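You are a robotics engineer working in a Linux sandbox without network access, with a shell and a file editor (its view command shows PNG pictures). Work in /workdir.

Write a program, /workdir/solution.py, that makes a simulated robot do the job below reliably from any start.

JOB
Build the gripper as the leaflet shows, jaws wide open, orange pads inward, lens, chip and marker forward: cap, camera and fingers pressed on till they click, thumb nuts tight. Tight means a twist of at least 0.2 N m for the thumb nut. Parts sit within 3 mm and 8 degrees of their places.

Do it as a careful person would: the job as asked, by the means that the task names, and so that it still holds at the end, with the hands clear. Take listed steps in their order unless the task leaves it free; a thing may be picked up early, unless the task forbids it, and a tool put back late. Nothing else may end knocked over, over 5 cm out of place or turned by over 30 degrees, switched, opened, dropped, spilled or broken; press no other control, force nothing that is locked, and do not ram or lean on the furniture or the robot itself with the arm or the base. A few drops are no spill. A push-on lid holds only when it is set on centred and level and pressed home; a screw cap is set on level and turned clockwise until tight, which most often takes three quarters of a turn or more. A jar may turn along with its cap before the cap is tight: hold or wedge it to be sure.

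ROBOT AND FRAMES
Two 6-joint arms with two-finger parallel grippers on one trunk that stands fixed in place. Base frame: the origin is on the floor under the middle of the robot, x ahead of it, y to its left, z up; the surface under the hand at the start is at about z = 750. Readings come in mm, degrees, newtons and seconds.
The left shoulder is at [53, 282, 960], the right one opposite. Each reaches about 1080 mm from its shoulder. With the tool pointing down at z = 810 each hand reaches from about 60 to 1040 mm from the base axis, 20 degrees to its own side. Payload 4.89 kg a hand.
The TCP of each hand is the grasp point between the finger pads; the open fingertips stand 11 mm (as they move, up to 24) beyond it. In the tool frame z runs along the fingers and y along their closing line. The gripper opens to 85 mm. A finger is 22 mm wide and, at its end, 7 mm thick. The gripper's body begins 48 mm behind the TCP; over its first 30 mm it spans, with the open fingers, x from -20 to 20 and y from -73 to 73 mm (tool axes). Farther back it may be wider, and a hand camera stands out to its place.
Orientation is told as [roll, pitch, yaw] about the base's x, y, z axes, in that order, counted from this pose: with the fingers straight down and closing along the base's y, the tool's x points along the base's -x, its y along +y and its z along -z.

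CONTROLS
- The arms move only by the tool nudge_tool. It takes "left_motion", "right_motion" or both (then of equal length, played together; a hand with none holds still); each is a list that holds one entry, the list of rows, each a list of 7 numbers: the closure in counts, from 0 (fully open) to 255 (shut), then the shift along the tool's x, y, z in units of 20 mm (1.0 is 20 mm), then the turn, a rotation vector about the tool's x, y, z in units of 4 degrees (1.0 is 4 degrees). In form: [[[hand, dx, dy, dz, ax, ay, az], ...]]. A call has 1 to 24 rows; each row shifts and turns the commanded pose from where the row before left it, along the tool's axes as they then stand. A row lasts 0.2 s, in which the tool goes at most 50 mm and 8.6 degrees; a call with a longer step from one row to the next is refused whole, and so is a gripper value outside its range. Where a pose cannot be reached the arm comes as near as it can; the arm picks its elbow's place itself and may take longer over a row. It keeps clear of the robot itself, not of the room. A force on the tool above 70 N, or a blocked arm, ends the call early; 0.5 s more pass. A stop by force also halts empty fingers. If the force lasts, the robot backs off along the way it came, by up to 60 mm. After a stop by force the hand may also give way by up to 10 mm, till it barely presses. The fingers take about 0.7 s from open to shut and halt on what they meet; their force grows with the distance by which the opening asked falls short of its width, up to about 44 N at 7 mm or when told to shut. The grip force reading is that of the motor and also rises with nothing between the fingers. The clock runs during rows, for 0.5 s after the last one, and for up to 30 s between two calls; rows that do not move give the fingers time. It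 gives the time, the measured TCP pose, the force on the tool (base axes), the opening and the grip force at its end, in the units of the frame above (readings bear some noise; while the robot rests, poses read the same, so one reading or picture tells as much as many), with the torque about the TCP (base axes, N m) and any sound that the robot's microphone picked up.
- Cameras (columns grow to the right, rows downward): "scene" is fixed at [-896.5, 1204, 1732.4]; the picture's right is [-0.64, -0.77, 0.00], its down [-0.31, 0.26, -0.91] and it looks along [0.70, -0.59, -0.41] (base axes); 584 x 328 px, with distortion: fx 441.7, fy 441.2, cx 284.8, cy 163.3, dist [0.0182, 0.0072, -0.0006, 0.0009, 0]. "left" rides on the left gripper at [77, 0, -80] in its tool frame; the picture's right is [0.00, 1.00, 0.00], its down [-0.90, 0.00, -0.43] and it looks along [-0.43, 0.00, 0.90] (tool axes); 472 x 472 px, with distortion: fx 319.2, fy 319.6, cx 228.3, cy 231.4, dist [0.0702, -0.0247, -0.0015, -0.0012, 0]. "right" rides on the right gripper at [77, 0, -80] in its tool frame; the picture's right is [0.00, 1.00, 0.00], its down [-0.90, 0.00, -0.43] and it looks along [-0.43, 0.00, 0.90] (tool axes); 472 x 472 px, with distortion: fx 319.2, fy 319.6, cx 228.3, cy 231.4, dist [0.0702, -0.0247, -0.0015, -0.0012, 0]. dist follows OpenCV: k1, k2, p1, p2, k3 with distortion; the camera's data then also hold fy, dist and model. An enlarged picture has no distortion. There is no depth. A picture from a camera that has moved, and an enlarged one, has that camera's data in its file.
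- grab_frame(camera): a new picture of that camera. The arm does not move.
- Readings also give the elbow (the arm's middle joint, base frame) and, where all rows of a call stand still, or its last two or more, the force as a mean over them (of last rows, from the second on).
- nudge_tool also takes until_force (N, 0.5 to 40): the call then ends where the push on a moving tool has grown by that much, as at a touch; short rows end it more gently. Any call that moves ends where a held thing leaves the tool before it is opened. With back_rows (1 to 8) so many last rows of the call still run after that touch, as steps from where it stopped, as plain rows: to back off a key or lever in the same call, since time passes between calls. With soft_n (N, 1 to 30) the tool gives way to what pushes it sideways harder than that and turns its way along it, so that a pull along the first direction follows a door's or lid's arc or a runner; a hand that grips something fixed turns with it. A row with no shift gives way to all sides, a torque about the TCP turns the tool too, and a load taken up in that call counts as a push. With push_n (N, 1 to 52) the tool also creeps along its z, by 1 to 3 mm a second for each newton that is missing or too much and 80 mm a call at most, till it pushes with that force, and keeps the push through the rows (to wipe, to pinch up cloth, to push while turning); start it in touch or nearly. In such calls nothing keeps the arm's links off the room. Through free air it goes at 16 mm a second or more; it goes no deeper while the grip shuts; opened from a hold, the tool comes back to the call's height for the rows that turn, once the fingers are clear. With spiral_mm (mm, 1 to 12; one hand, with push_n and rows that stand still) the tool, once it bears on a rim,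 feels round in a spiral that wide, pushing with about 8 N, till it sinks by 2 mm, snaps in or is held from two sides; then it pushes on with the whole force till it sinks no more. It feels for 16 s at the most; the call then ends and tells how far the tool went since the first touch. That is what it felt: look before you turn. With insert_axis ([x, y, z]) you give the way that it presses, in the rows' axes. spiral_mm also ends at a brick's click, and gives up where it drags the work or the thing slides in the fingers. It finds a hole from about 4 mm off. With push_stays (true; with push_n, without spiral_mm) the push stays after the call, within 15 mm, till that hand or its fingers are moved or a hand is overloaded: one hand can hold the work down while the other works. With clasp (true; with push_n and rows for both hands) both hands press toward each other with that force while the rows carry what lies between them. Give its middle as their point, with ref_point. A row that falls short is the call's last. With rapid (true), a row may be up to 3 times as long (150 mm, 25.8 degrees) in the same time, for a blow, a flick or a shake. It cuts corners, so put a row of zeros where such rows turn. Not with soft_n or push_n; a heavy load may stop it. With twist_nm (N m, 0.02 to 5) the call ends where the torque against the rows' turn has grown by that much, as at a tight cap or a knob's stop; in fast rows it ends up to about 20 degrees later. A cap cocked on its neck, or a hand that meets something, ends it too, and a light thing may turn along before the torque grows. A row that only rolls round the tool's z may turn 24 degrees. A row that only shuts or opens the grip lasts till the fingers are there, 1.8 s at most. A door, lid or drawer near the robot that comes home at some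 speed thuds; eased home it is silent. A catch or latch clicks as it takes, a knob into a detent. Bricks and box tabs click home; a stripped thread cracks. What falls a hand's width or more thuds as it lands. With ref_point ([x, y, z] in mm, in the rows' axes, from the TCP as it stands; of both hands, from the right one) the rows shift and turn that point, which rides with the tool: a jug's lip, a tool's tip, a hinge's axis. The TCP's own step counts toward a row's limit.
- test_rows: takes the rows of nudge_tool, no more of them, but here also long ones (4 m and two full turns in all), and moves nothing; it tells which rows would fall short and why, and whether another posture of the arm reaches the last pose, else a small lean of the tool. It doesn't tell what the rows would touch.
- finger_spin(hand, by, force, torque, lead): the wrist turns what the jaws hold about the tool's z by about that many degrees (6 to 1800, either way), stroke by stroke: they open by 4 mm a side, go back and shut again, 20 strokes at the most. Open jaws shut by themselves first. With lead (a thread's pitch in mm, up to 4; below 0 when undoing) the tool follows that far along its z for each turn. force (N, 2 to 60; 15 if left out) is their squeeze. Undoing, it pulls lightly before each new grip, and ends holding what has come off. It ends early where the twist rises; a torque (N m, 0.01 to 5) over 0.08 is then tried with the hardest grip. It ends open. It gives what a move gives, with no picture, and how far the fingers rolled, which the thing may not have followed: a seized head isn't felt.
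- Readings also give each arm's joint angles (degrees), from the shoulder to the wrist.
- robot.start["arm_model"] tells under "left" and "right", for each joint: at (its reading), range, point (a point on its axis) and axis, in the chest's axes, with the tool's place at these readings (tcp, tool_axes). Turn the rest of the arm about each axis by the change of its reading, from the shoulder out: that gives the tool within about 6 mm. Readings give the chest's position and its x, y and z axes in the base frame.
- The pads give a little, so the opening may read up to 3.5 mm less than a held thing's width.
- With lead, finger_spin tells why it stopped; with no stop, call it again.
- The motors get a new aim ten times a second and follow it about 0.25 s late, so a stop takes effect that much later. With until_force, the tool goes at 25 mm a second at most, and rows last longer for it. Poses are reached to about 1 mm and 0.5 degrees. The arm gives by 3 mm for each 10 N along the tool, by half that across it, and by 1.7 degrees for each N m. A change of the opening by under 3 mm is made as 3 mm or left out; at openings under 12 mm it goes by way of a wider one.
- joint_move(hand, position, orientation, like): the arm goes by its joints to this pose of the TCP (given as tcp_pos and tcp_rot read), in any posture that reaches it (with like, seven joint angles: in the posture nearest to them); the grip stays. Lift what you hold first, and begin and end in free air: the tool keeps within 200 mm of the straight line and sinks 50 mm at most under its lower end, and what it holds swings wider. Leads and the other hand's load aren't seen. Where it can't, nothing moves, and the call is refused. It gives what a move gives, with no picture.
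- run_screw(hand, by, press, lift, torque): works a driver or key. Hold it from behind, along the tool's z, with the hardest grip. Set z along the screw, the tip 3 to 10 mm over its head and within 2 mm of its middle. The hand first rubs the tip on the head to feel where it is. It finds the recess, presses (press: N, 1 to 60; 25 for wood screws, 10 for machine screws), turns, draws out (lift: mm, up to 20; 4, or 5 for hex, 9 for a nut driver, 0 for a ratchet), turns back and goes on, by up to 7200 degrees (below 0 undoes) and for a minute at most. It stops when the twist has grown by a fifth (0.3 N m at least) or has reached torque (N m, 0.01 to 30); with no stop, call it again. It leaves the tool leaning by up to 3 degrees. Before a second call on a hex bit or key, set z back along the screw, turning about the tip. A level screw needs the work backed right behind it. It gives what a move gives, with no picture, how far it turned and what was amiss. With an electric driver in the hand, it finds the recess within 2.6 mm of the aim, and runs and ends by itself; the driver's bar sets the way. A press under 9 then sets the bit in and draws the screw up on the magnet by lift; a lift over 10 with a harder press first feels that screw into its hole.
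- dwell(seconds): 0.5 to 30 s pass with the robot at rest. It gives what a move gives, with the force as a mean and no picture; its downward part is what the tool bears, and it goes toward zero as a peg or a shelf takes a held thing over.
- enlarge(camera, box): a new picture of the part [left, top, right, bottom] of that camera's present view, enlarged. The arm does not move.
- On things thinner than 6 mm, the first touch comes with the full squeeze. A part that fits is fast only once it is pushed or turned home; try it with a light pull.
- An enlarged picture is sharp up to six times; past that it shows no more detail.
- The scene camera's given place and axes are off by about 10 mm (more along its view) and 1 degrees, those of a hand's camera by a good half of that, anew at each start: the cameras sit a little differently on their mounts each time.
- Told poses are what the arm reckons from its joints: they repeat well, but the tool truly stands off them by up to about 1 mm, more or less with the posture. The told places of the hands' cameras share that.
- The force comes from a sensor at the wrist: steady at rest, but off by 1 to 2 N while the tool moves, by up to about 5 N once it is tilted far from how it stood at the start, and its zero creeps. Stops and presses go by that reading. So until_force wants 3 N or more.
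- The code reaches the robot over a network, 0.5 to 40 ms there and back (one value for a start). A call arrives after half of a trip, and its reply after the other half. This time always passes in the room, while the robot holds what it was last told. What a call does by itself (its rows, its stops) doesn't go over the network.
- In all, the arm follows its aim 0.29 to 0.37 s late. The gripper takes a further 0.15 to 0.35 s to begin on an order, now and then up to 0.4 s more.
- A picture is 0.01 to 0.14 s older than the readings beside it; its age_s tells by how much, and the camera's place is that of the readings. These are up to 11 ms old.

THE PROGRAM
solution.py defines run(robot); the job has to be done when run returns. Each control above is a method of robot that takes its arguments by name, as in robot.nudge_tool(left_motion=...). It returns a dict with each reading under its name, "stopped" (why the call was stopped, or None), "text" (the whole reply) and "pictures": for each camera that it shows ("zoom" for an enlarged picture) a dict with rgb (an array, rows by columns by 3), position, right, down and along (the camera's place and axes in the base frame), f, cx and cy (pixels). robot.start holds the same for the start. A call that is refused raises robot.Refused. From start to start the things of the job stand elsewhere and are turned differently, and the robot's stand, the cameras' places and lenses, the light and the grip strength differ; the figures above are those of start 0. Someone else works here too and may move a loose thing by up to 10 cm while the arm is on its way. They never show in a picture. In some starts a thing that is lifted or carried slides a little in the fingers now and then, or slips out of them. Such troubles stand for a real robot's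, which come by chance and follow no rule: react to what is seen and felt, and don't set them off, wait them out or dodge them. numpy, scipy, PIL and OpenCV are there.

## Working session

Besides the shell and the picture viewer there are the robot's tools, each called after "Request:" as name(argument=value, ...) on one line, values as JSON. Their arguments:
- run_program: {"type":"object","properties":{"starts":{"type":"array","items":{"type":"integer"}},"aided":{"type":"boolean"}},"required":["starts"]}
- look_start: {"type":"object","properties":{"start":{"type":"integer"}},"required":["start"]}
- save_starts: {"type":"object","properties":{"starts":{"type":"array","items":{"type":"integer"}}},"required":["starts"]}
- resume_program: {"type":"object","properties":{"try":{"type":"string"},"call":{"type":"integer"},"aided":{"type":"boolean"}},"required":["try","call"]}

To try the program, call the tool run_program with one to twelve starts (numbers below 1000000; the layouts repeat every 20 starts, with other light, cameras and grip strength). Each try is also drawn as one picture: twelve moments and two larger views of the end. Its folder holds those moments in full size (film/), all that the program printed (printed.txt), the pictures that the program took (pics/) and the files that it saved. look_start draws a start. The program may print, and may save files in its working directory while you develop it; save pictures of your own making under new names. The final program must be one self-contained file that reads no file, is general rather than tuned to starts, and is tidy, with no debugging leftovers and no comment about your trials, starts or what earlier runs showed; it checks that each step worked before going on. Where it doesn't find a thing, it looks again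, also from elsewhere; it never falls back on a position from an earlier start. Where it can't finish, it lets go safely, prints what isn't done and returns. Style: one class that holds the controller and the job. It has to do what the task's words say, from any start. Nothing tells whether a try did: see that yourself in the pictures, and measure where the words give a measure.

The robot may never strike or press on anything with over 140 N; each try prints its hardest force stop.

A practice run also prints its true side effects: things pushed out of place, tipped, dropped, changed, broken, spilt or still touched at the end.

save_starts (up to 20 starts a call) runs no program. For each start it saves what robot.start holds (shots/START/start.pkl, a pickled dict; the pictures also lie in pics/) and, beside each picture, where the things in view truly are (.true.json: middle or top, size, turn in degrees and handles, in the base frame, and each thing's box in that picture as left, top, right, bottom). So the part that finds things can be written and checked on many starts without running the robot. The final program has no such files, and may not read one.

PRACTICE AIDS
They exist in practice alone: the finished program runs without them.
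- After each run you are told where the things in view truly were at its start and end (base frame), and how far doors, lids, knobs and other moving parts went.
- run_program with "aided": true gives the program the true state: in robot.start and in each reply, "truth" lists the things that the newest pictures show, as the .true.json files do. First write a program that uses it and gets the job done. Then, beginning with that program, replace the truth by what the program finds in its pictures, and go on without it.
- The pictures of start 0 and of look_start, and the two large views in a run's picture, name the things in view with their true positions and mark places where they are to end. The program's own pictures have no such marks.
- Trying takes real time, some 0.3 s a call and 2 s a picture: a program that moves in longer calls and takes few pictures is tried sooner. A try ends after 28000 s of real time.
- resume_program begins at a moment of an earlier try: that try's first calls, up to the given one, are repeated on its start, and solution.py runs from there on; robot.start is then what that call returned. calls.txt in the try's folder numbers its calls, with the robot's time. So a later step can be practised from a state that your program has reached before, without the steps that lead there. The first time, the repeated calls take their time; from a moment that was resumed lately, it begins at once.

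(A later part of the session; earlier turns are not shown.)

```bash
cd /workdir; cat src/d_robot.py
```

```text
# ------------------------------------------------------------------ the robot

HANDS = 'left', 'right'
DOWN = np.diag([-1.0, 1.0, -1.0])


def fingertips(width):
    """How far the fingertips stand beyond the TCP at an opening."""
    return np.sqrt(57.5 ** 2 - (width / 2 - 5.7) ** 2) - 33


def upright(position, yaw):
    """A tool pose with the fingers straight down; at yaw 0 the camera is on the robot's side."""
    return pose(position) @ turned('z', yaw) @ pose(turn=DOWN)


def tilt_of(tool):
    return angle(tool[:3, 2], -UP)


def drawn_back(tool, distance):
    return tool @ pose(-distance * UP)


def levelled(tool, most):
    """A tool pose, turned about its x by no more than so much, so that the fingers' closing line lies more level."""
    slope = np.degrees(np.arctan2(tool[2, 1], -tool[2, 2]))
    return tool @ pose(18 * UP) @ turned('x', np.clip(slope, -most, most)) @ pose(-18 * UP)


def jaws(tool, width):
    """The robot's two fingers, as things."""
    return [Record(form=jaw_shape(), place=tool @ half @ pose((0, width / 2, fingertips(width)))) for half in HALVES]


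@lru_cache(None)
def hand_points(width):
    """Points over the hand at an opening, in the tool frame, and the room that each should be left."""
    jaw, palm = jaw_shape(), palm_shape()
    skin = np.vstack([jaw.edges.point[::2], jaw.faces.point[::2]])
    skin = skin[(skin[:, 2] > -15) | (np.arange(len(skin)) % 4 == 0)]
    points = np.vstack([apply(finger.place, np.vstack([skin, jaw.corners])) for finger in jaws(np.eye(4), width)]
                       + [palm.edges.point[::2], palm.faces.point[::2]])
    return points, np.clip(-0.06 * points[:, 2], 0, 15)


def clearance(points, margins, things):
    """The least room between points and things. The table and the mats may come 2 mm nearer."""
    margins = np.broadcast_to(margins, len(points))
    least = (points[:, 2] - margins).min() - TABLE + 2
    for thing in things:
        offsets = points - middle_of(thing)
        near = np.einsum('ij,ij->i', offsets, offsets) < (thing.form.radius + 25) ** 2
        if near.any():
            room = distance(thing.form, apply(inverse(thing.place), points[near])) - margins[near]
            least = min(least, room.min() + 2 * (thing.name == 'mat'))
    return least


def room_for(tool, width, things):
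    points, margins = hand_points(round(width))
    return clearance(apply(tool, points), margins, things)


@lru_cache(None)
def grasps(name):
    """Ways to hold a kind of part, the best first, each with the tool's pose in the part's frame.

    A nut is always held in the middle of the pads, so that it turns true with the tool.
    """
    out, asides = [], (0,) if name == 'nut' else (0, 3, -3)
    for rank, (point, line, width) in enumerate(HOLDS[name]):
        pointing = np.cross(line, (0, 1, 0)) if line[2] else -UP
        frame = pose(point, np.c_[np.cross(line, pointing), line, pointing])
        for lean, depth, aside, half in product(np.arange(-180, 180, 7.5), (8, 6, 4, 2, 0), asides, HALVES):
            tool = frame @ turned('y', lean) @ half @ pose((aside, 0, depth - fingertips(width)))
            out.append(Record(tool=tool, width=width, cost=0.5 * rank + 0.04 * (8 - depth) ** 2 + 0.2 * abs(aside) + (depth == 0)))
    return sorted(out, key=lambda grasp: grasp.cost)


def fits_hand(name, grasp):
    """Whether nothing of a part but the faces that are gripped is in the hand's way."""
    return distance(kind(name).form, apply(grasp.tool, hand_points(np.ceil(grasp.width) + 2)[0])).min() > 0.6


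class Assembler:
    def __init__(self, robot):
        self.robot, self.reply = robot, robot.start
        self.troubles = RuntimeError, ValueError, cv2.error, robot.Refused
        self.arms = {hand: self.arm_from(robot.start, hand) for hand in HANDS}
        self.fixtures, self.loose, self.built, self.done = [], [], {}, set()
        self.leads, self.strays, self.refuted, self.shunned = [], [], [], []
        self.scans, self.calibrated, self.oriented, self.clicked = 0, False, False, False

    # -------------------------------------------------------------- moving

    @staticmethod
    def arm_from(start, hand):
        """An arm's measures, and what is known of its camera and of the pose that it has been told to hold."""
        model, lens = start['arm_model'][hand], start['pictures'][hand]
        points = np.array(model['point']) @ np.array(start['chest axes']) + start['chest position']
        across = np.array(model['axis'][1])
        flat = points - np.outer(points @ across, across)
        aim = picture(lens).tool
        return Record(base=np.r_[points[0, :2], points[1, 2]], offset=(points[6] - points[0]) @ across,
                      span=np.linalg.norm(flat[3] - flat[1]) + np.linalg.norm(flat[4] - flat[3]),
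                      aim=aim, bias=start[hand + '_tcp_pos'] - aim[:3, 3], doubt=np.diag([0.3] * 3 + [0.003] * 3) ** 2,
                      lens=lens, mount=MOUNT, told=MOUNT, shift=np.zeros(3), white=None, grip=0, load=None)

    def wrist(self, hand, position, pointing):
        """The way that the tool's x has in the middle of the last joint's range, and the reach to spare, far or near."""
        arm = self.arms[hand]
        centre = position - 242 * pointing - arm.base
        bearing = np.arctan2(centre[1], centre[0]) - np.arcsin(np.clip(arm.offset / np.hypot(*centre[:2]), -1, 1))
        across = np.array([-np.sin(bearing), np.cos(bearing), 0])
        axis = unit(np.cross(pointing, across))
        stretch = np.linalg.norm(centre - arm.offset * across - 100 * axis)
        return -axis, min(arm.span - stretch, stretch - 165)

    def posture(self, hand, tool):
        """The last joint's angle at a tool pose, and the reach to spare."""
        middle, spare = self.wrist(hand, tool[:3, 3], tool[:3, 2])
        return np.degrees(np.arctan2(-middle @ tool[:3, 1], middle @ tool[:3, 0])), spare

    def reaches(self, hand, tool):
        roll, spare = self.posture(hand, tool)
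        return abs(roll) < 168 and spare > 12

    def between(self, hand, start, end, share):
        """A pose on the straight way between two, with the last joint kept within its range."""
        position = start[:3, 3] + share * (end[:3, 3] - start[:3, 3])
        pointing = unit(start[:3, 2] + share * (end[:3, 2] - start[:3, 2]))
        if gap(start, end)[1] < 8:
            return nudged(start, share * change(start, end))
        roll = (1 - share) * self.posture(hand, start)[0] + share * self.posture(hand, end)[0]
        middle = self.wrist(hand, position, pointing)[0]
        return pose(position, np.c_[middle, np.cross(pointing, middle), pointing]) @ turned('z', roll)

    def way(self, hand, goals, pace):
        """The poses, row by row, that lead through the goals at a pace in mm a row."""
        poses = [self.arms[hand].aim]
        for goal in goals:
            start = poses[-1]
            probes = [self.between(hand, start, goal, share) for share in np.linspace(0, 1, 9)]
            length, turn = 8 * np.max([gap(a, b) for a, b in zip(probes, probes[1:])], axis=0)
            count = int(np.ceil(max(length / pace, turn / 8, 1e-3)))
            poses += [self.between(hand, start, goal, k / count) for k in range(1, count + 1)]
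        return poses[1:]

    def move(self, hand, *goals, pace=45, rest=1, **options):
        """Goes through the goals in straight lines; False if the move was stopped."""
        poses = self.way(hand, goals, pace)
        poses += poses[-1:] * rest
        return all(self.play(hand, poses[k:k + 24], **options) for k in range(0, len(poses), 24))

    def play(self, hand, poses, **options):
        """One call of rows. Rows move the commanded pose, so that pose is tracked from them and the readings."""
        arm = self.arms[hand]
        steps = [inverse(a) @ b for a, b in zip([arm.aim] + poses, poses)]
        rows = [[arm.grip, *(step[:3, 3] / 20).tolist(), *(np.degrees(rotvec(step)) / 4).tolist()] for step in steps]
        self.reply = self.robot.nudge_tool(**{hand + '_motion': [rows]}, **options)
        self.clicked |= 'snap' in str(self.reply.get('heard'))
        carry = np.eye(6)
        carry[:3, 3:] = np.cross(np.eye(3), poses[-1][:3, 3] - arm.aim[:3, 3]).T
        arm.aim, arm.doubt = poses[-1], carry @ arm.doubt @ carry.T + np.diag([0.03] * 3 + [1e-4] * 3) ** 2
        off, turn = gap(arm.aim, self.tool(hand))
        arrived = not self.reply['stopped'] and off < 4 and turn < 2
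        self.track(hand, anew=not arrived or 'push_n' in options)
        return arrived

    def tool(self, hand):
        turn = Rotation.from_euler('xyz', self.reply[hand + '_tcp_rot'], degrees=True).as_matrix()
        return pose(self.reply[hand + '_tcp_pos'] - self.arms[hand].bias, turn @ DOWN)

    def track(self, hand, anew):
        arm, noise = self.arms[hand], np.diag([0.45] * 3 + [0.003] * 3) ** 2
        if anew:
            arm.aim, arm.doubt = self.tool(hand), 4 * noise
        else:
            gain = arm.doubt @ np.linalg.inv(arm.doubt + noise)
            arm.aim, arm.doubt = nudged(arm.aim, gain @ change(arm.aim, self.tool(hand))), arm.doubt - gain @ arm.doubt

    def width(self, hand):
        return self.reply[hand + '_gripper_width']

    def roll(self, hand, degrees, pace=23.9, **options):
        """Turns the tool about its own z, at a pace in degrees a row; False if it was stopped."""
        count = int(np.ceil(abs(degrees) / pace))
        start = self.arms[hand].aim
        self.play(hand, [start @ turned('z', degrees * (k + 1) / count) for k in range(count)], **options)
        return not self.reply['stopped']

    def wait(self, hand, rows=3, **options):
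        """Rows that stand still."""
        self.play(hand, [self.arms[hand].aim] * rows, **options)

    def set_jaws(self, hand, width):
        grip = int(np.clip(round(3 * (85.1 - width)), 0, 255))
        if grip != self.arms[hand].grip:
            self.arms[hand].grip = grip
            self.wait(hand, 1)

    def things(self, but=None):
        """All that stands in the room, but one thing."""
        return [thing for thing in self.fixtures + self.loose + list(self.built.values()) if thing is not but]

    def hiders(self, but=None):
        """All that may hide a thing from a camera."""
        return [thing for thing in self.things(but) if thing.name != 'mat']

    def named(self, name):
        return [thing for thing in self.fixtures + self.loose if thing.name == name]

    def free(self, hand, tool, room):
        """Whether the hand, with what it holds, can be at a pose with so much room around it."""
        things, load = self.things(), self.arms[hand].load
        if not self.reaches(hand, tool) or room_for(tool, self.width(hand), things) < room:
            return False
        return not load or clearance(apply(tool @ load.place, load.form.edges.point[::2]), 0, things) > room

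    def travel(self, hand, goal):
        """Takes the hand to a pose in free air, over and round what is in the way."""
        start = self.arms[hand].aim
        detours = sorted(product((0, 25, 60, 110, 180, 260), (0, 70, 150, -70)), key=lambda detour: np.abs(detour).sum())
        for room, (rise, back) in product((10, 2), detours):
            top = max(start[2, 3], goal[2, 3]) + rise
            over = [pose((-back, 0, top - end[2, 3])) @ end for end in (start, goal)]
            goals = [end for end, was in zip(over, (start, goal)) if gap(end, was)[0] > 1] + [goal]
            way = [tool for tool in self.way(hand, goals, 20) if min(gap(tool, start)[0], gap(tool, goal)[0]) > 15]
            if all(self.free(hand, tool, room) for tool in way):
                if not self.move(hand, *goals):
                    raise RuntimeError('the %s hand was stopped on its way: %s' % (hand, self.reply['stopped']))
                return
        raise RuntimeError('there is no free way for the %s hand' % hand)

    def park(self, hand):
        side = 1 if hand == 'left' else -1
        goal = upright((500, 520 * side, 1130), 90 * side)
        if gap(self.arms[hand].aim, goal)[0] > 5:
            self.travel(hand, goal)
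        self.set_jaws(hand, 85)

    def hand_for(self, thing):
        """The hand on a thing's side of the body, with the other one moved out of its way."""
        hand = 'left' if middle_of(thing)[1] > self.built['body'].place[1, 3] / 2 else 'right'
        self.take_turn(hand)
        return hand

    def take_turn(self, hand):
        """Makes room for one hand."""
        self.park(HANDS[1 - HANDS.index(hand)])

    # -------------------------------------------------------------- looking

    def look(self, hand, point=None, radius=None):
        """A picture from where the hand is: all of it, or enlarged round a point."""
        arm = self.arms[hand]
        if point is None:
            data = self.robot.grab_frame(camera=hand)['pictures'][hand]
        else:
            whole = arm.lens
            local = apply(inverse(self.tool(hand) @ arm.mount), point)
            size = whole['rgb'].shape[0]
            half = np.clip(whole['f'] * radius * np.linalg.norm(local) / local[2] ** 2, size / 12, size / 2)
            middle = np.clip([whole['cx'], whole['cy']] + whole['f'] * local[:2] / local[2], half, size - half)
            data = self.robot.enlarge(camera=hand, box=np.r_[middle - half, middle + half].tolist())['pictures']['zoom']
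        view = picture(data, arm.mount, arm.shift, arm.white, arm.told)
        view.hand, view.reading, view.hiders = hand, self.reply[hand + '_tcp_pos'], jaws(view.tool, self.width(hand))
        arm.bias += 0.2 * (self.tool(hand)[:3, 3] - view.tool[:3, 3])
        return view
```

```bash
cd /workdir; sed -n 1,330p src/e_job.py
```

```text
    def close_views(self, hand, point, radius):
        """Three near pictures of a point: one from above and two from the sides."""
        arm, rays = self.arms[hand], np.array([(-0.12, 0, 1), (-0.5, 0.42, 1), (-0.5, -0.42, 1)])
        roll = self.posture(hand, arm.aim)[0]
        handy = sorted((upright(point, yaw) for yaw in range(0, 360, 20)), key=lambda turn: abs(self.posture(hand, turn)[0] - 0.7 * roll))
        for spread, height, turn in product((1, 0.5), (190, 240, 300), handy):
            tools = [turn @ pose(-height * ray * (spread, spread, 1) - arm.mount[:3, 3]) for ray in rays]
            if all(self.free(hand, tool, 20 * spread) for tool in tools):
                views = []
                for tool in tools:
                    self.travel(hand, tool)
                    views.append(self.look(hand, point, radius))
                return views
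        raise RuntimeError('there is no room to look from near')

    # -------------------------------------------------------------- surveying the table

    def survey(self):
        """Looks over the table, from other places each time, for the body, the mats and the loose parts."""
        squares = self.scan()
        views = [view for square in squares for view in (square.wide, square.sharp)]
        if self.calibrated:
            self.follow_body(squares, views)
        else:
            self.calibrate(squares, views)
        self.find_mats(squares, views)
        self.take_stock(squares, views)

    def scan(self):
        """Pictures of the whole table from above: for each square a wide one and a sharp one."""
        squares, variant = [], self.scans
        self.scans += 1
        for hand, side, places in (('right', -1, ((500, -450), (740, -450), (740, -225), (500, -225))),
                                   ('left', 1, ((500, 450), (740, 450), (740, 225), (740, 0), (500, 0), (500, 225)))):
            self.take_turn(hand)
            ways = [upright((0, 0, 0), side * yaw) @ turned('y', 13) for yaw in np.roll((90, 50, 130), -variant)]
            for place in np.add(places, 35 * np.sin([1.6 * variant, 2.4 * variant])):
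                tools = [pose(np.r_[place, height] - apply(way, MOUNT[:3, 3])) @ way for height in (1230, 1170) for way in ways]
                for tool in [tool for tool in tools if self.free(hand, tool, 15)][:1]:
                    self.travel(hand, tool)
                    squares.append(Record(place=place, wide=self.look(hand), sharp=self.look(hand, (*place, TABLE + 10), 165)))
        return squares

    def calibrate(self, squares, views):
        """Finds the leaflet's board and the body, and on the body how the two cameras truly sit."""
        front = []
        for y in 110, 0, -110:
            self.travel('left', upright((520, y, 1150), 0) @ turned('y', -15))
            front.append(self.look('left'))
        for hand, arm in self.arms.items():
            arm.white = table_colour([square.sharp for square in squares if square.sharp.hand == hand])
        for view in views:
            view.white = self.arms[view.hand].white
        self.fixtures = leaflet_board(front)
        body = self.built['body'] = body_among(squares)
        found = {hand: self.calibrate_on(hand, body) for hand in HANDS}
        centre = np.r_[np.mean([one.place[:2, 3] for one in found.values()], axis=0), TABLE]
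        body.place = pose(centre, found['left'].place[:3, :3])
        for hand, arm in self.arms.items():
            bias, offset = found[hand].errors
            arm.shift = centre - found[hand].place[:3, 3]
            arm.mount, arm.told, arm.bias = pose(-offset) @ found[hand].mount, pose(-offset) @ MOUNT, bias - arm.shift
            self.track(hand, anew=True)
        for view in views + front:
            view.pose = pose(self.arms[view.hand].shift) @ view.tool @ found[view.hand].mount
        self.fixtures, self.calibrated = leaflet_board(front), True

    def calibrate_on(self, hand, body):
        """A camera's pose on its hand and the body's place, from pictures of the body all round."""
        side, centre = 1 if hand == 'left' else -1, middle_of(body)
        self.take_turn(hand)
        views = []
        for yaw, tilt in (130, 0), (90, 10), (60, 22), (10, -18), (0, 0), (-50, -15):
            for away, less in product((220, 260, 300), (1, 0.5, 0)):
                turn = upright((0, 0, 0), side * yaw) @ turned('y', tilt * less)
                tool = pose(centre - apply(turn @ MOUNT, away * UP)) @ turn
                if self.free(hand, tool, 35):
                    self.travel(hand, tool)
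                    views.append(self.look(hand, centre, 100))
                    break
        found = calibration(views, body.form, body.place) if len(views) > 3 else None
        if not found or found.score < 0.45:
            raise RuntimeError('the %s camera could not be calibrated on the body' % hand)
        found.errors = reading_errors(views)
        self.note('calibrated', hand, found.score, change(MOUNT, found.mount), *found.errors)
        return found

    def move_built(self, place):
        """Takes the body, with all that is built on it, to stand at a place."""
        moved = place @ inverse(self.built['body'].place)
        for thing in self.built.values():
            thing.place = moved @ thing.place

    def follow_body(self, squares, views):
        """Finds the body again. If it is not where it was, it is sought all round that place."""
        body = self.built['body']
        was, parts = body.place, [part for part in self.built.values() if part is not body]
        above = min(squares, key=lambda square: np.linalg.norm(square.place - was[:2, 3])).wide

        def sought(place):
            self.move_built(place)
            return slid([above], body.form, place, np.mgrid[-120:121:3, -120:121:3, :1].reshape(3, -1).T, parts)

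        def fitted(place):
            self.move_built(place)
            return refine(sharpest(views, middle_of(body)), body.form, place, (4, 3, 2, 1.2, 0.7, 0.4), parts,
                          trust=(10, 10, 0.3, 0.1, 0.1, 10), play=0.4, limit=1200)

        fits = [fitted(was)]
        if fits[0].score < 0.5:
            rough = sorted((sought(was @ turned('z', yaw)) for yaw in range(-48, 49, 3)), key=lambda fit: -fit.score)
            fits += [fitted(fit.place) for fit in rough[:6]]
        best = max(fits, key=lambda fit: fit.score)
        self.note('body again', [round(f.score, 2) for f in fits], change(was, best.place))
        self.move_built(best.place if best.score > 0.35 else was)

    def find_mats(self, squares, views):
        plans = [ground_plan(square.wide, (*square.place, TABLE + 8), 330) for square in squares if 150 < abs(square.place[1]) < 300]
        mats = []
        for fit in find('mat', plans, views, tries=8) + self.named('mat'):
            if fit.merit > 0.35 and all(overlap(fit, mat) < 0.05 for mat in mats):
                mats.append(fit)
        if len(mats) < 2:
            raise RuntimeError('the mats are not in sight')
        self.fixtures = [thing for thing in self.fixtures if thing.name != 'mat'] + mats

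    def likelihood(self, point):
        """How likely a part is to lie at a point: less so far from the mats."""
        beyond = min(np.abs(apply(inverse(mat.place), point)[:2]).max() for mat in self.named('mat')) - 150
        return 1 / (1 + (max(0, beyond) / 150) ** 2)

    def take_stock(self, squares, views):
        """Finds the parts that are not yet built in, and the camera's stand. Weak finds and unknown spots are kept as leads."""
        plans = [ground_plan(square.sharp, (*square.place, TABLE + 15), 175) for square in squares]
        mats, fits = self.named('mat'), []
        wanted = self.wanted() + Counter(stand=1 - len(self.named('stand')))
        for name in sorted(wanted, key=lambda name: -kind(name).form.radius):
            taken = [fit for fit in fits if fit.merit > 0.4] + [self.built['body']] + self.named('leaflet')
            fits += find(name, plans, views, mats, tries=4 + 4 * wanted[name], taken=taken, wanted=wanted[name])
        self.loose, self.leads = [], []
        for fit in fits:
            fit.merit *= self.likelihood(middle_of(fit))
        for fit in sorted(fits, key=lambda fit: -fit.merit * fit.form.radius ** 0.3):
            others = [thing for thing in self.hiders() if thing.name not in ('stand', 'rails')]
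            same = [other for other in self.leads + self.named('stand') if other.name == fit.name]
            if fit.merit < 0.06 or any(overlap(fit, other) > 0.4 for other in others + same):
                continue
            if wanted[fit.name] > 0 and fit.merit > 0.28:
                wanted[fit.name] -= 1
                (self.fixtures if fit.name == 'stand' else self.loose).append(fit)
            else:
                self.leads.append(fit)
        for card in self.named('tile') + self.named('card'):
            rails = Record(name='rails', form=rails_shape(), place=card.place)
            if angle(card.place[:3, 2], UP) < 10 and all(overlap(rails, other) < 0.1 for other in self.named('rails')):
                self.fixtures.append(rails)
        known = [thing for thing in self.hiders() if getattr(thing, 'merit', 1) > 0.35]
        self.strays = strays(views, known, mats, (640, 0), (310, 650))
        for stray in self.strays:
            stray.merit *= self.likelihood(stray.point)
        self.note('stock', ' '.join('%s%.0f' % (t.name[:3], 100 * t.merit) for t in self.loose), '|', [(*s.point[:2].astype(int).tolist(), round(float(s.merit), 2)) for s in self.strays if s.merit > 0.3])

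    def wanted(self):
        return Counter(todo.name for todo in STEPS if todo.label not in self.built)

    # -------------------------------------------------------------- finding one part

    def candidates(self, name):
        """Where a part of a kind may be, the likeliest first: the parts that were found, then leads and unknown spots."""
        form, mats = kind(name).form, self.named('mat')
        spots = [Record(name=name, form=form, place=rested(form, pose(stray.point), mats), merit=stray.merit / 2) for stray in self.strays]
        leads = []
        for lead in sorted([lead for lead in self.leads if lead.name == name] + spots, key=lambda lead: self.failures(lead) - lead.merit):
            if all(overlap(lead, other) < 0.3 for other in leads + self.named(name)):
                leads.append(lead)
        return sorted(self.named(name), key=lambda part: (self.failures(part), angle(part.place[:3, 2], UP) // 30, -part.merit)) + leads[:6]

    def failures(self, part):
        """How often a part has been looked for in vain at its place."""
        return sum(other.name == part.name and overlap(other, part) > 0.3 for other in self.refuted)

    def identified(self, views, name, places, hiders, mats=None):
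        """The best fit of a loose part to near pictures, begun from these places. A poor one is begun anew, tipped every way."""
        form = kind(name).form

        def fitted(place, widths=(2, 1.2)):
            fit = appraised(views, name, place, widths + (0.8, 0.4, 0.25, 0.2), hiders, mats, trust=(5, 12))
            fit.merit /= 1 + (intrusion(fit, self.built.values()) / 0.06) ** 2
            return fit

        best = best_of(map(fitted, places))
        for tip in 20, 35, 10:
            if 0.12 < best.merit < 0.5:
                tipped = [nudged(best.place, np.r_[0, 0, 0, np.radians(tip) * np.array(axis)], middle_of(best)) for axis in AXES]
                shifts = np.mgrid[-12:13:2, -12:13:2, -12:13:3].reshape(3, -1).T
                best = best_of([best] + [fitted(slid(views, form, place, shifts, hiders).place, (4, 3, 2, 1.2)) for place in tipped])
        return likeliest(best, fitted)

    def inspect(self, hand, part):
        """A loose part as it is seen from near, or None if it is not there."""
        name, point, mats = part.name, middle_of(part), self.named('mat')
        radius = max(50, part.form.radius + 25)
        views = self.close_views(hand, point, radius)
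        doubles = [other for other in self.loose + self.named('stand') if overlap(part, other) > 0.4]
        hiders = [other for other in self.hiders() if all(other is not double for double in doubles)]
        if height_over_floor(apply(part.place, part.form.edges.point), mats) > 10:
            best = self.identified(views, name, [part.place], hiders)
        else:
            fits = find(name, [ground_plan(views[0], point, radius + 20)], views, mats, 25, 10, hiders)[:3] + [part]
            best = self.identified(views, name, [fit.place for fit in fits], hiders, mats)
            if best.merit < 0.5:
                fits = fallen(name, views, point, radius + 20, (4,), hiders)[:3] + [tried_out(name, views, middle_of(best), mats, hiders)]
                best = self.identified(views, name, [fit.place for fit in fits + [best]], hiders, mats)
        self.note('inspect', name, part.merit, best.merit, middle_of(best), angle(best.place[:3, 2], UP), 'floor', height_over_floor(apply(best.place, best.form.edges.point), mats), views=views, items=[best])
        return best if best.merit > 0.34 else None

    def on_body(self, todo):
        """The part for a step, as a list, if it has fallen on the body or was left unfinished in its seat."""
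        body, hiders = self.built['body'], self.hiders()
        views = self.close_views(self.hand_for(body), apply(body.place, 50 * UP), 120)
        self.see_carrier(views, todo)
        fits = fallen(todo.name, views, middle_of(body), 140, (4, 22, 42, 62), hiders)
        places = [fit.place for fit in fits if intrusion(fit, self.built.values()) < 0.2][:12]
        places += [lifted(self.seat(todo), height) for height in np.arange(0, todo.entry + 2, 4)]
        best = self.identified(views, todo.name, places, hiders)
        self.note('on body', best.merit, middle_of(best), views=views, items=[best])
        return [best] if best.merit > 0.28 else []

    def locate(self, todo, part=None):
        """A loose part for a step, seen from near, and the hand on its side: the one that is given, else the likeliest."""
        name = todo.name
        mislaid = self.scans > 1 and sum(other.merit > 0.45 for other in self.named(name)) < self.wanted()[name]
        for part in [part] if part else (self.on_body(todo) if mislaid else []) + self.candidates(name):
            hand = self.hand_for(part)
            self.set_jaws(hand, 85)
            found, sure = self.inspect(hand, part), part.merit > 0.45 and not self.failures(part)
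            self.loose = [other for other in self.loose if other is not part]
            if found:
                self.take_for(found)
                return found, hand
            self.refuted.append(part)
            if sure:
                raise RuntimeError('a %s is no longer where it was' % name)
        raise RuntimeError('no %s is in sight' % name)

    def take_for(self, part):
        """Enters a part that has been seen from near, in place of whatever else it had been taken for."""
        def other(thing):
            return overlap(part, thing) < 0.4 or thing.name != part.name and thing.merit > 0.45

        self.loose = [thing for thing in self.loose if other(thing)] + [part]
        self.fixtures = [thing for thing in self.fixtures if thing.name != 'stand' or other(thing)]
        self.strays = [stray for stray in self.strays if np.linalg.norm(stray.point - middle_of(part)) > 20]

    # -------------------------------------------------------------- planning

    def effort(self, hand, tool):
        """How awkward a pose is for the arm, counting the troubles that were met there."""
        troubles = sum(np.linalg.norm((tool - other)[:3, 3]) < 12 and np.sum(tool[:3, :3] * other[:3, :3]) > 2.93 for other in self.shunned)
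        return (tilt_of(tool) / 40) ** 2 + (self.posture(hand, tool)[0] / 150) ** 2 + troubles

    def easiest(self, hand, tools, width, things):
        """Of the poses for a grasp, the one that suits the arm and leaves the hand most room, or None."""
        best, points = None, hand_points(round(width))[0]
        for effort, tool in sorted(((self.effort(hand, tool), tool) for tool in tools), key=lambda pair: pair[0]):
            if best and effort >= best.cost:
                break
            if (self.reaches(hand, tool) and self.reaches(hand, drawn_back(tool, 45))
                    and height_over_floor(apply(tool, points), self.named('mat')) > 0.9 and room_for(tool, width, things) > 1):
                for opening in width + 11, width + 6:
                    room = min(room_for(drawn_back(tool, back), opening, things) for back in (0, 20, 45))
                    cost = effort + (opening < width + 11) + 0.8 * max(0, 4 - room) ** 2
                    if room > 1 and (not best or cost < best.cost):
                        best = Record(tool=tool, opening=opening, cost=cost)
        return best

    @staticmethod
    def lying(part):
        """A part's place as it is to be gripped: level if it nearly is, and a round part with its y level."""
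        place, middle = part.place, middle_of(part)
        for way in np.vstack([place[:3, :3].T, -place[:3, :3].T]):
            if angle(way, UP) < 3:
                place = pose(middle) @ aligning(way, UP) @ pose(-middle) @ place
        if kind(part.name).round and 1 < angle(place[:3, 2], UP) < 179:
            level = unit(np.cross(UP, place[:3, 2]))
            place = pose(place[:3, 3], np.c_[np.cross(level, place[:3, 2]), level, place[:3, 2]])
        return place

    def transfer(self, hand, part, goals, lean, slack):
        """The best grasp that serves where a part lies and at one of the goals, leaning there by no more than so much.

        The fingers may come more level than the part lies, by the slack, and turn it as they shut.
        """
        things, best = self.things(part), None
        places = [self.lying(part) @ same for same in kind(part.name).symmetries]
        for grasp in grasps(part.name):
            if best and grasp.cost >= best.cost:
                break
            puts = [tool for tool in (goal @ grasp.tool for goal in goals) if tilt_of(tool) < lean]
            picks = puts and [levelled(place @ grasp.tool, slack) for place in places]
            picks = [tool for tool in picks if tilt_of(tool) < 62 and abs(tool[2, 1]) < 0.75]
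            if picks and fits_hand(part.name, grasp):
                pick = self.easiest(hand, picks, grasp.width, things)
                put = pick and self.easiest(hand, puts, grasp.width, things)
                if put and (not best or grasp.cost + pick.cost + put.cost < best.cost):
                    best = Record(grasp=grasp, pick=pick, put=put, cost=grasp.cost + pick.cost + put.cost, final=lean < 10)
        return best

    def seat(self, todo):
        return self.built[todo.carrier].place @ todo.seat

    def resting_places(self, hand, part, up, mat):
        """Poses over free spots of a mat in which a part has one of its ways up.

        A part on its side is laid with its top toward the arm, and a squat one may be let go a little higher.
        """
        others = np.vstack([apply(thing.place, thing.form.edges.point[::5]) for thing in self.hiders(part)]
                           + [stray.point for stray in self.strays if stray.merit > 0.3])
        reach = 95 - 0.6 * part.form.radius
        spots = apply(mat.place, [(x, y, 8) for x, y in product(np.linspace(-reach, reach, 7), repeat=2)])
        room = cKDTree(others[:, :2]).query(spots[:, :2])[0] - part.form.radius
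        appeal = np.minimum(room, 60) - 0.05 * np.linalg.norm(spots - middle_of(part), axis=1) - 0.05 * np.abs(spots[:, 0] - 600)
        lying, height = aligning(up, UP) @ pose(-part.form.middle), 7 if kind(part.name).round and up[2] else 2
        chosen, places = [], []
        for spot, free in zip(spots[np.argsort(-appeal)], room[np.argsort(-appeal)]):
            if len(chosen) < 3 and free > 8 and all(np.linalg.norm(spot - other) > 60 for other in chosen):
                chosen.append(spot)
                toward = np.degrees(np.arctan2(*(self.arms[hand].base - spot)[1::-1]) - np.arctan2(*lying[1::-1, 2]))
                yaws = range(0, 360, 45) if up[2] or part.place[2, 2] < -0.5 else (toward - 30, toward, toward + 30)
```

```bash
cd /workdir; sed -n 331,660p src/e_job.py
```

```text
                places += [lifted(rested(part.form, pose(spot) @ turned('z', yaw) @ lying, [mat]), height) for yaw in yaws]
        return places

    def plan(self, hand, part, todo, moves):
        """The next move for a part: to its seat if a good grasp serves, else to a mat, upright or as it lies, to be gripped anew.

        The more such moves it has behind it, the less another is liked; the fourth goes to the other mat.
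        """
        seat = lifted(self.seat(todo), todo.early)
        seats, best = [seat @ same for same in kind(part.name).symmetries], None
        side = np.array(max(SIDES, key=lambda way: self.lying(part)[2, :3] @ way), float)
        mats = sorted(self.named('mat'), key=lambda mat: np.linalg.norm(middle_of(mat) - middle_of(part)), reverse=moves == 3)
        options = (0, None, None), (4, UP, mats[0]), (11, side, mats[0]), (14, UP, mats[1]), (18, side, mats[1])
        for slack, (detour, up, mat) in product((0, 12, 24), options):
            extra = detour * (1 + 2 * moves) + 0.5 * slack
            if not best or best.cost > extra:
                goals, lean = (self.resting_places(hand, part, up, mat), 62) if mat else (seats, 5)
                plan = self.transfer(hand, part, goals, lean, slack)
                if plan and (not best or plan.cost + extra < best.cost):
                    best, best.cost = plan, plan.cost + extra
        if not best:
            self.refuted.append(part)
            raise RuntimeError('no grasp of the %s is free' % part.name)
        return best

    # -------------------------------------------------------------- handling

    def grip(self, hand, part, plan):
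        """Grips a part as planned, after a last look at it."""
        arm, grasp = self.arms[hand], plan.grasp
        self.travel(hand, drawn_back(plan.pick.tool, 45))
        view = self.look(hand, middle_of(part), max(35, part.form.radius + 10))
        fit = appraised([view], part.name, part.place, (1.2, 0.6, 0.3, 0.2), self.hiders(part), trust=(1.2, 1.2, 0.4, 0.5, 0.5, 1.5))
        self.note('pregrasp', round(fit.merit, 2), change(part.place, fit.place, part.form.middle), views=[view], items=[fit])
        if fit.merit < 0.2:
            raise RuntimeError('the %s has been moved' % part.name)
        tool = pose(middle_of(fit) - middle_of(part)) @ plan.pick.tool
        self.set_jaws(hand, plan.pick.opening)
        self.move(hand, drawn_back(tool, 25), rest=0)
        if not self.move(hand, tool, pace=5, until_force=6) and gap(self.tool(hand), tool)[0] > 2.5:
            raise RuntimeError('the fingers met something on their way to the %s' % part.name)
        self.set_jaws(hand, grasp.width - 8)
        self.note('  grip', self.width(hand), grasp.width, self.reply[hand + '_finger_force'], self.reply[hand + '_ft_force'], change(tool, self.tool(hand)))
        if not -4 < self.width(hand) - grasp.width < 2.5:
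            self.set_jaws(hand, plan.pick.opening)
            raise RuntimeError('the fingers missed the %s' % part.name)
        self.loose = [other for other in self.loose if other is not part]
        arm.load = Record(name=part.name, form=part.form, place=inverse(grasp.tool), width=self.width(hand), origin=[tool])

    def holds(self, hand):
        load = self.arms[hand].load
        return load is not None and self.width(hand) > load.width - min(4, load.width / 2)

    def held(self, hand):
        """The part in the hand, as a thing."""
        load = self.arms[hand].load
        return Record(name=load.name, form=load.form, place=self.tool(hand) @ load.place, merit=1)

    def carry(self, hand, *goals, **options):
        """A move with a part in the hand that has to arrive."""
        if not self.move(hand, *goals, **options) or not self.holds(hand):
            raise RuntimeError('the %s was stopped or lost on its way: %s' % (self.arms[hand].load.name, self.reply['stopped']))

    def lift(self, hand):
        self.carry(hand, lifted(self.arms[hand].aim, 38), pace=5, until_force=14)

    def see_load(self, hand, view):
        """Puts right where the part sits in the hand, from a picture. One that seems well off may have slid in the fingers."""
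        load = self.arms[hand].load
        was = view.tool @ load.place

        def fitted(place, widths, trust):
            return appraised([view], load.name, place, widths + (1.2, 0.6, 0.3, 0.2), self.things(),
                             trust=trust, play=0.01, frame=view.tool, limit=600)

        fit = fitted(was, (2,), (2, 0.4, 0.6, 0.8, 4, 0.8))
        if fit.merit < 0.3 or gap(was, fit.place, load.form.middle)[0] > 1.7:
            self.note('  load?', round(fit.merit, 2), change(load.place, inverse(view.tool) @ fit.place, load.form.middle))
            fit.merit -= 0.03
            fit = best_of([fit] + [fitted(lifted(was, -slide), (3, 2), (2, 0.4, 3, 0.8, 10, 0.8)) for slide in (2, 6)])
        self.note('  load', round(fit.merit, 2), change(load.place, inverse(view.tool) @ fit.place, load.form.middle), views=[view], items=[fit])
        if fit.merit < 0.15:
            raise RuntimeError('the %s is not where it was gripped' % load.name)
        load.place = inverse(view.tool) @ fit.place

    def let_go(self, hand, opening):
        """Opens the fingers a little and draws them back; the part that they held, where it was left."""
        arm, part = self.arms[hand], self.held(hand)
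        self.set_jaws(hand, opening)
        arm.load = None
        self.move(hand, drawn_back(arm.aim, 15), drawn_back(arm.aim, 50), pace=15)
        return part

    def put_down(self, hand, put):
        """Lowers the held part on a mat as planned, allowing for how it sits in the hand, and lets it go."""
        load = self.arms[hand].load
        goal = put.tool @ load.place
        self.lift(hand)
        self.travel(hand, lifted(put.tool, 30))
        self.see_load(hand, self.look(hand, middle_of(self.held(hand)), load.form.radius + 15))
        tool = nearest(load.name, goal, put.tool @ load.place) @ inverse(load.place)
        for height, pace, force in (18, 5, 8), (4, 5, 5), (-11, 2, 3):
            if not self.move(hand, lifted(tool, height), pace=pace, until_force=force, rest=0):
                break
        self.note('  put', change(tool, self.tool(hand)), bool(self.reply['stopped']), self.reply[hand + '_ft_force'])
        self.loose.append(self.let_go(hand, put.opening))
        return self.loose[-1]

    def see_carrier(self, views, todo, hiders=()):
        """Puts right the places of the body and of the part that carries a seat, from pictures."""
        body, carrier = self.built['body'], self.built[todo.carrier]
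        fit = refine(views, body.form, body.place, (2, 1.5, 0.8, 0.4, 0.2), self.hiders(body) + list(hiders),
                     trust=(2, 2, 0.5, 0.15, 0.15, 0.5), play=0.05, limit=2500)
        self.note('  base', round(fit.score, 2), change(body.place, fit.place, (0, 0, 50)), views=views, items=[Record(form=body.form, place=fit.place)])
        if fit.score < 0.3:
            raise RuntimeError('the body is not where it was')
        self.move_built(fit.place)
        if carrier is not body:
            fit = refine(views, carrier.form, carrier.place, (1.5, 1, 0.6, 0.3, 0.2), self.hiders(carrier) + list(hiders),
                         trust=(1.5, 1.5, 0.1, 0.3, 0.3, 1.5), play=0.05, limit=1200)
            self.note('  carrier', round(fit.score, 2), change(carrier.place, fit.place), views=views, items=[Record(form=carrier.form, place=fit.place)])
            carrier.place = fit.place

    def home(self, hand, todo):
        """The tool's pose with the held part in its seat."""
        return nearest(todo.name, self.seat(todo), self.held(hand).place) @ inverse(self.arms[hand].load.place)

    def above_home(self, hand, todo):
        return (self.tool(hand) - self.home(hand, todo))[2, 3]

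    def line_up(self, hand, todo, height):
        """Brings the held part to a height straight over its seat."""
        for _ in range(3):
            held = self.held(hand)
            view = self.look(hand, (middle_of(held) + self.seat(todo)[:3, 3]) / 2, max(55, held.form.radius + 20))
            self.see_carrier([view], todo, [held])
            self.see_load(hand, view)
            goal = lifted(self.home(hand, todo), height)
            self.note('  correct', change(view.tool, goal))
            if tilt_of(goal) > 15 or room_for(self.home(hand, todo), self.width(hand), self.things()) < -1 - todo.early:
                raise RuntimeError('the %s has shifted too far in the fingers' % todo.name)
            self.carry(hand, goal, pace=5, until_force=8)
            if max(gap(view.tool, goal)) < 2.5:
                return

    def lower_in(self, hand, todo, put):
        """Sets the held part into its seat, as far as it goes lightly."""
        arm, hover = self.arms[hand], todo.entry + 6
        start = lifted(put.tool, hover - todo.early)
        self.travel(hand, next((lifted(start, up) for up in range(10, 90, 10) if self.free(hand, lifted(start, up), 10)), lifted(start, 90)))
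        self.carry(hand, start, pace=6, until_force=6)
        for spiral in 2.5, 2.5, 4:
            self.line_up(hand, todo, hover)
            home = self.home(hand, todo)
            self.move(hand, lifted(home, todo.early or -2), pace=3, until_force=6, rest=0)
            self.note('  down', round(self.above_home(hand, todo), 2), bool(self.reply['stopped']), self.reply[hand + '_ft_force'])
            if self.holds(hand) and self.above_home(hand, todo) > todo.short + 1.5:
                self.wait(hand, push_n=10, spiral_mm=spiral, insert_axis=(-UP @ arm.aim[:3, :3]).tolist())
                self.note('  spiral', change(home, self.tool(hand)), self.reply['stopped'], self.reply.get('heard'), self.reply[hand + '_ft_force'])
            if not self.holds(hand):
                raise RuntimeError('the %s slipped out of the fingers' % todo.label)
            if self.clicked or self.above_home(hand, todo) < todo.short + 2:
                return
            self.carry(hand, lifted(home, hover), pace=6, until_force=14)
        raise RuntimeError('the %s does not go in' % todo.label)

    def press_home(self, hand, todo):
        """Presses the held part down, harder and harder, until it clicks. Without a click it has to stand a light pull."""
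        self.set_jaws(hand, 0)
        for force in 15, 22, 30, 38, 45:
            if not self.clicked:
                self.wait(hand, 5, push_n=force)
                self.note('  press', force, self.above_home(hand, todo), self.reply['stopped'], self.reply[hand + '_ft_force'], self.reply.get('heard'))
        self.wait(hand, 6, push_n=2)
        self.note('  eased', self.above_home(hand, todo), self.reply[hand + '_ft_force'], self.clicked)
        if not self.clicked and self.move(hand, lifted(self.arms[hand].aim, 5), pace=1, until_force=6):
            raise RuntimeError('the %s does not click in' % todo.label)

    def twist(self, hand, degrees):
        """Turns the tool clockwise by a little; the torque against that turn which it then bears at rest."""
        self.play(hand, [self.arms[hand].aim @ turned('z', degrees)] * 4)
        return self.reply[hand + '_moment'][2]

    def screw_down(self, hand, todo):
        """Turns the held nut down its stud, stroke by stroke, until it stands the twist that counts as tight."""
        arm, width, turned_by = self.arms[hand], self.arms[hand].load.width, 0
        top = np.r_[self.seat(todo)[:2, 3], self.tool(hand)[2, 3]]
        for _ in range(16):
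            before = self.posture(hand, arm.aim)[0]
            running = self.roll(hand, max(10, 155 - before), push_n=4, twist_nm=0.12)
            turned_by += self.posture(hand, arm.aim)[0] - before
            self.note('  run', turned_by, self.tool(hand)[:3, 3] - top, running, self.reply[hand + '_moment'], self.reply[hand + '_ft_force'], self.width(hand))
            if not self.holds(hand):
                raise RuntimeError('the %s slipped out of the fingers' % todo.label)
            self.set_jaws(hand, width + 8)
            level = aligning(arm.aim[:3, 2], -UP) @ arm.aim
            self.move(hand, pose(top - UP * min(turned_by / 360, 6), level[:3, :3]))
            self.roll(hand, -155 - self.posture(hand, arm.aim)[0])
            if not running and self.tighten(hand):
                return
            self.set_jaws(hand, width - 8)
        raise RuntimeError('the %s does not get tight' % todo.label)

    def tighten(self, hand):
        """Grips the nut hard and turns it on bit by bit; whether it has stood well over 0.2 N m."""
        slack, most = self.twist(hand, 0), 0
        self.set_jaws(hand, 0)
        for _ in range(20):
            if most < 0.3:
                most = max(most, self.twist(hand, 3) - slack)
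                self.note('  tighten', slack, self.reply[hand + '_moment'], self.posture(hand, self.arms[hand].aim)[0], self.reply[hand + '_finger_force'], self.reply.get('heard'))
        return most > 0.24

    # -------------------------------------------------------------- the job

    def in_seat(self, todo, part):
        off, turn = mismatch(part.name, part.place, self.seat(todo))
        return off < 2.5 and turn < 6

    def insert(self, hand, todo, put):
        """Puts the held part in its seat, unless it is there already, makes it fast and lets it go."""
        self.clicked = False
        if not self.in_seat(todo, self.held(hand)):
            self.lift(hand)
            self.lower_in(hand, todo, put)
        if todo.click:
            self.press_home(hand, todo)
        if todo.name == 'nut':
            self.screw_down(hand, todo)
        part = self.built[todo.label] = self.let_go(hand, put.opening)
        part.place = nearest(part.name, self.seat(todo), part.place)

    def build_in(self, todo):
        """Takes a loose part to its seat, by way of a mat where it has to be gripped anew; the hand that did it."""
        part = None
        for moves in range(6):
            part, hand = self.locate(todo, part)
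            plan = self.plan(hand, part, todo, moves)
            self.note('plan', hand, plan.final, 'cost', plan.grasp.cost, plan.pick.cost, plan.put.cost, 'tilt', tilt_of(plan.pick.tool), tilt_of(plan.put.tool), 'w', plan.grasp.width, plan.pick.opening)
            self.shunned += [plan.pick.tool, plan.put.tool]
            self.grip(hand, part, plan)
            part = self.insert(hand, todo, plan.put) if plan.final else self.put_down(hand, plan.put)
            del self.shunned[-2:]
            if plan.final:
                return hand
        raise RuntimeError('no grasp of the %s serves at its seat' % todo.label)

    def seen_in_seat(self, todo, views):
        """Whether pictures show a part that has been built in where it belongs."""
        part = self.built[todo.label]
        part.place = nearest(part.name, self.seat(todo), part.place)
        fit = appraised(views, part.name, part.place, (2, 1.2, 0.6, 0.3, 0.2), self.hiders(part), trust=(3, 4), play=0.1, limit=1000)
        body = self.built['body'].place
        self.note('CHECK', todo.label, round(fit.merit, 2), change(inverse(body) @ nearest(part.name, self.seat(todo), fit.place), inverse(body) @ fit.place, part.form.middle), views=views, items=[fit])
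        return fit.merit > 0.25 and self.in_seat(todo, fit)

    def check(self, hand, todo):
        """Looks at a part in its seat from near. If it does not sit right, it counts as loose again."""
        part = self.built[todo.label]
        views = self.close_views(hand, middle_of(part), max(55, part.form.radius + 20))
        self.see_carrier(views, todo)
        if not self.seen_in_seat(todo, views):
            del self.built[todo.label]
            raise RuntimeError('the %s does not sit right' % todo.label)
        self.done.add(todo.label)

    def clear(self, hand):
        """Parks a hand. What it still holds goes back to where it was taken or, failing that, is set down where it is."""
        arm = self.arms[hand]
        self.wait(hand, 5)
        if self.holds(hand):
            if arm.load.origin and self.move(hand, lifted(arm.aim, 40), pace=5, until_force=14):
                self.travel(hand, lifted(arm.load.origin.pop(), 30))
            self.move(hand, lifted(arm.aim, TABLE - arm.aim[2, 3]), pace=3, until_force=4)
            self.loose.append(self.let_go(hand, arm.load.width + 8))
        elif arm.aim[2, 3] < TABLE + 200:
            self.note('  clear', hand, arm.load and 'DROPPED ' + arm.load.name, arm.aim[:3, 3])
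            self.move(hand, drawn_back(arm.aim, 50), pace=15)
        arm.load = None
        self.park(hand)

    def install(self, todo):
        """Builds one part in and checks it. After a trouble it clears the hands and looks over the table anew."""
        for _ in range(8):
            try:
                if not self.oriented:
                    for hand in HANDS:
                        self.clear(hand)
                    self.survey()
                    self.oriented = True
                if todo.label in self.built:
                    self.check(self.hand_for(self.built[todo.label]), todo)
                else:
                    self.check(self.build_in(todo), todo)
                return True
            except self.troubles as trouble:
                print('Trouble with the %s: %s' % (todo.label, trouble))
                self.note('TROUBLE', repr(trouble))
                self.oriented = False
        return False

    def review(self):
        """Looks over the finished gripper; a part on its outside that seems amiss has to be checked again."""
        body = self.built['body']
        views = self.close_views(self.hand_for(body), apply(body.place, 75 * UP), 115)
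        self.see_carrier(views, STEPS[0])
        for todo in STEPS:
            self.built[todo.label].place = nearest(todo.name, self.seat(todo), self.built[todo.label].place)
        self.done -= {todo.label for todo in STEPS if todo.name in EXPOSED and not self.seen_in_seat(todo, views)}

    def finish(self, action, *arguments):
        """One of the last actions, whose trouble is told but does not keep the others from being done."""
        try:
            action(*arguments)
        except self.troubles as trouble:
            print('Trouble at the end: %s' % trouble)

    def build(self):
        if all(self.install(todo) for todo in STEPS):
            self.finish(self.review)
            all(todo.label in self.done or self.install(todo) for todo in STEPS)
        for hand in HANDS * 2:
            self.finish(self.clear, hand)
        missing = [todo.label for todo in STEPS if todo.label not in self.done]
        print('Not done: %s.' % ', '.join(missing) if missing else 'The gripper is built.')


def run(robot):
    Assembler(robot).build()
```

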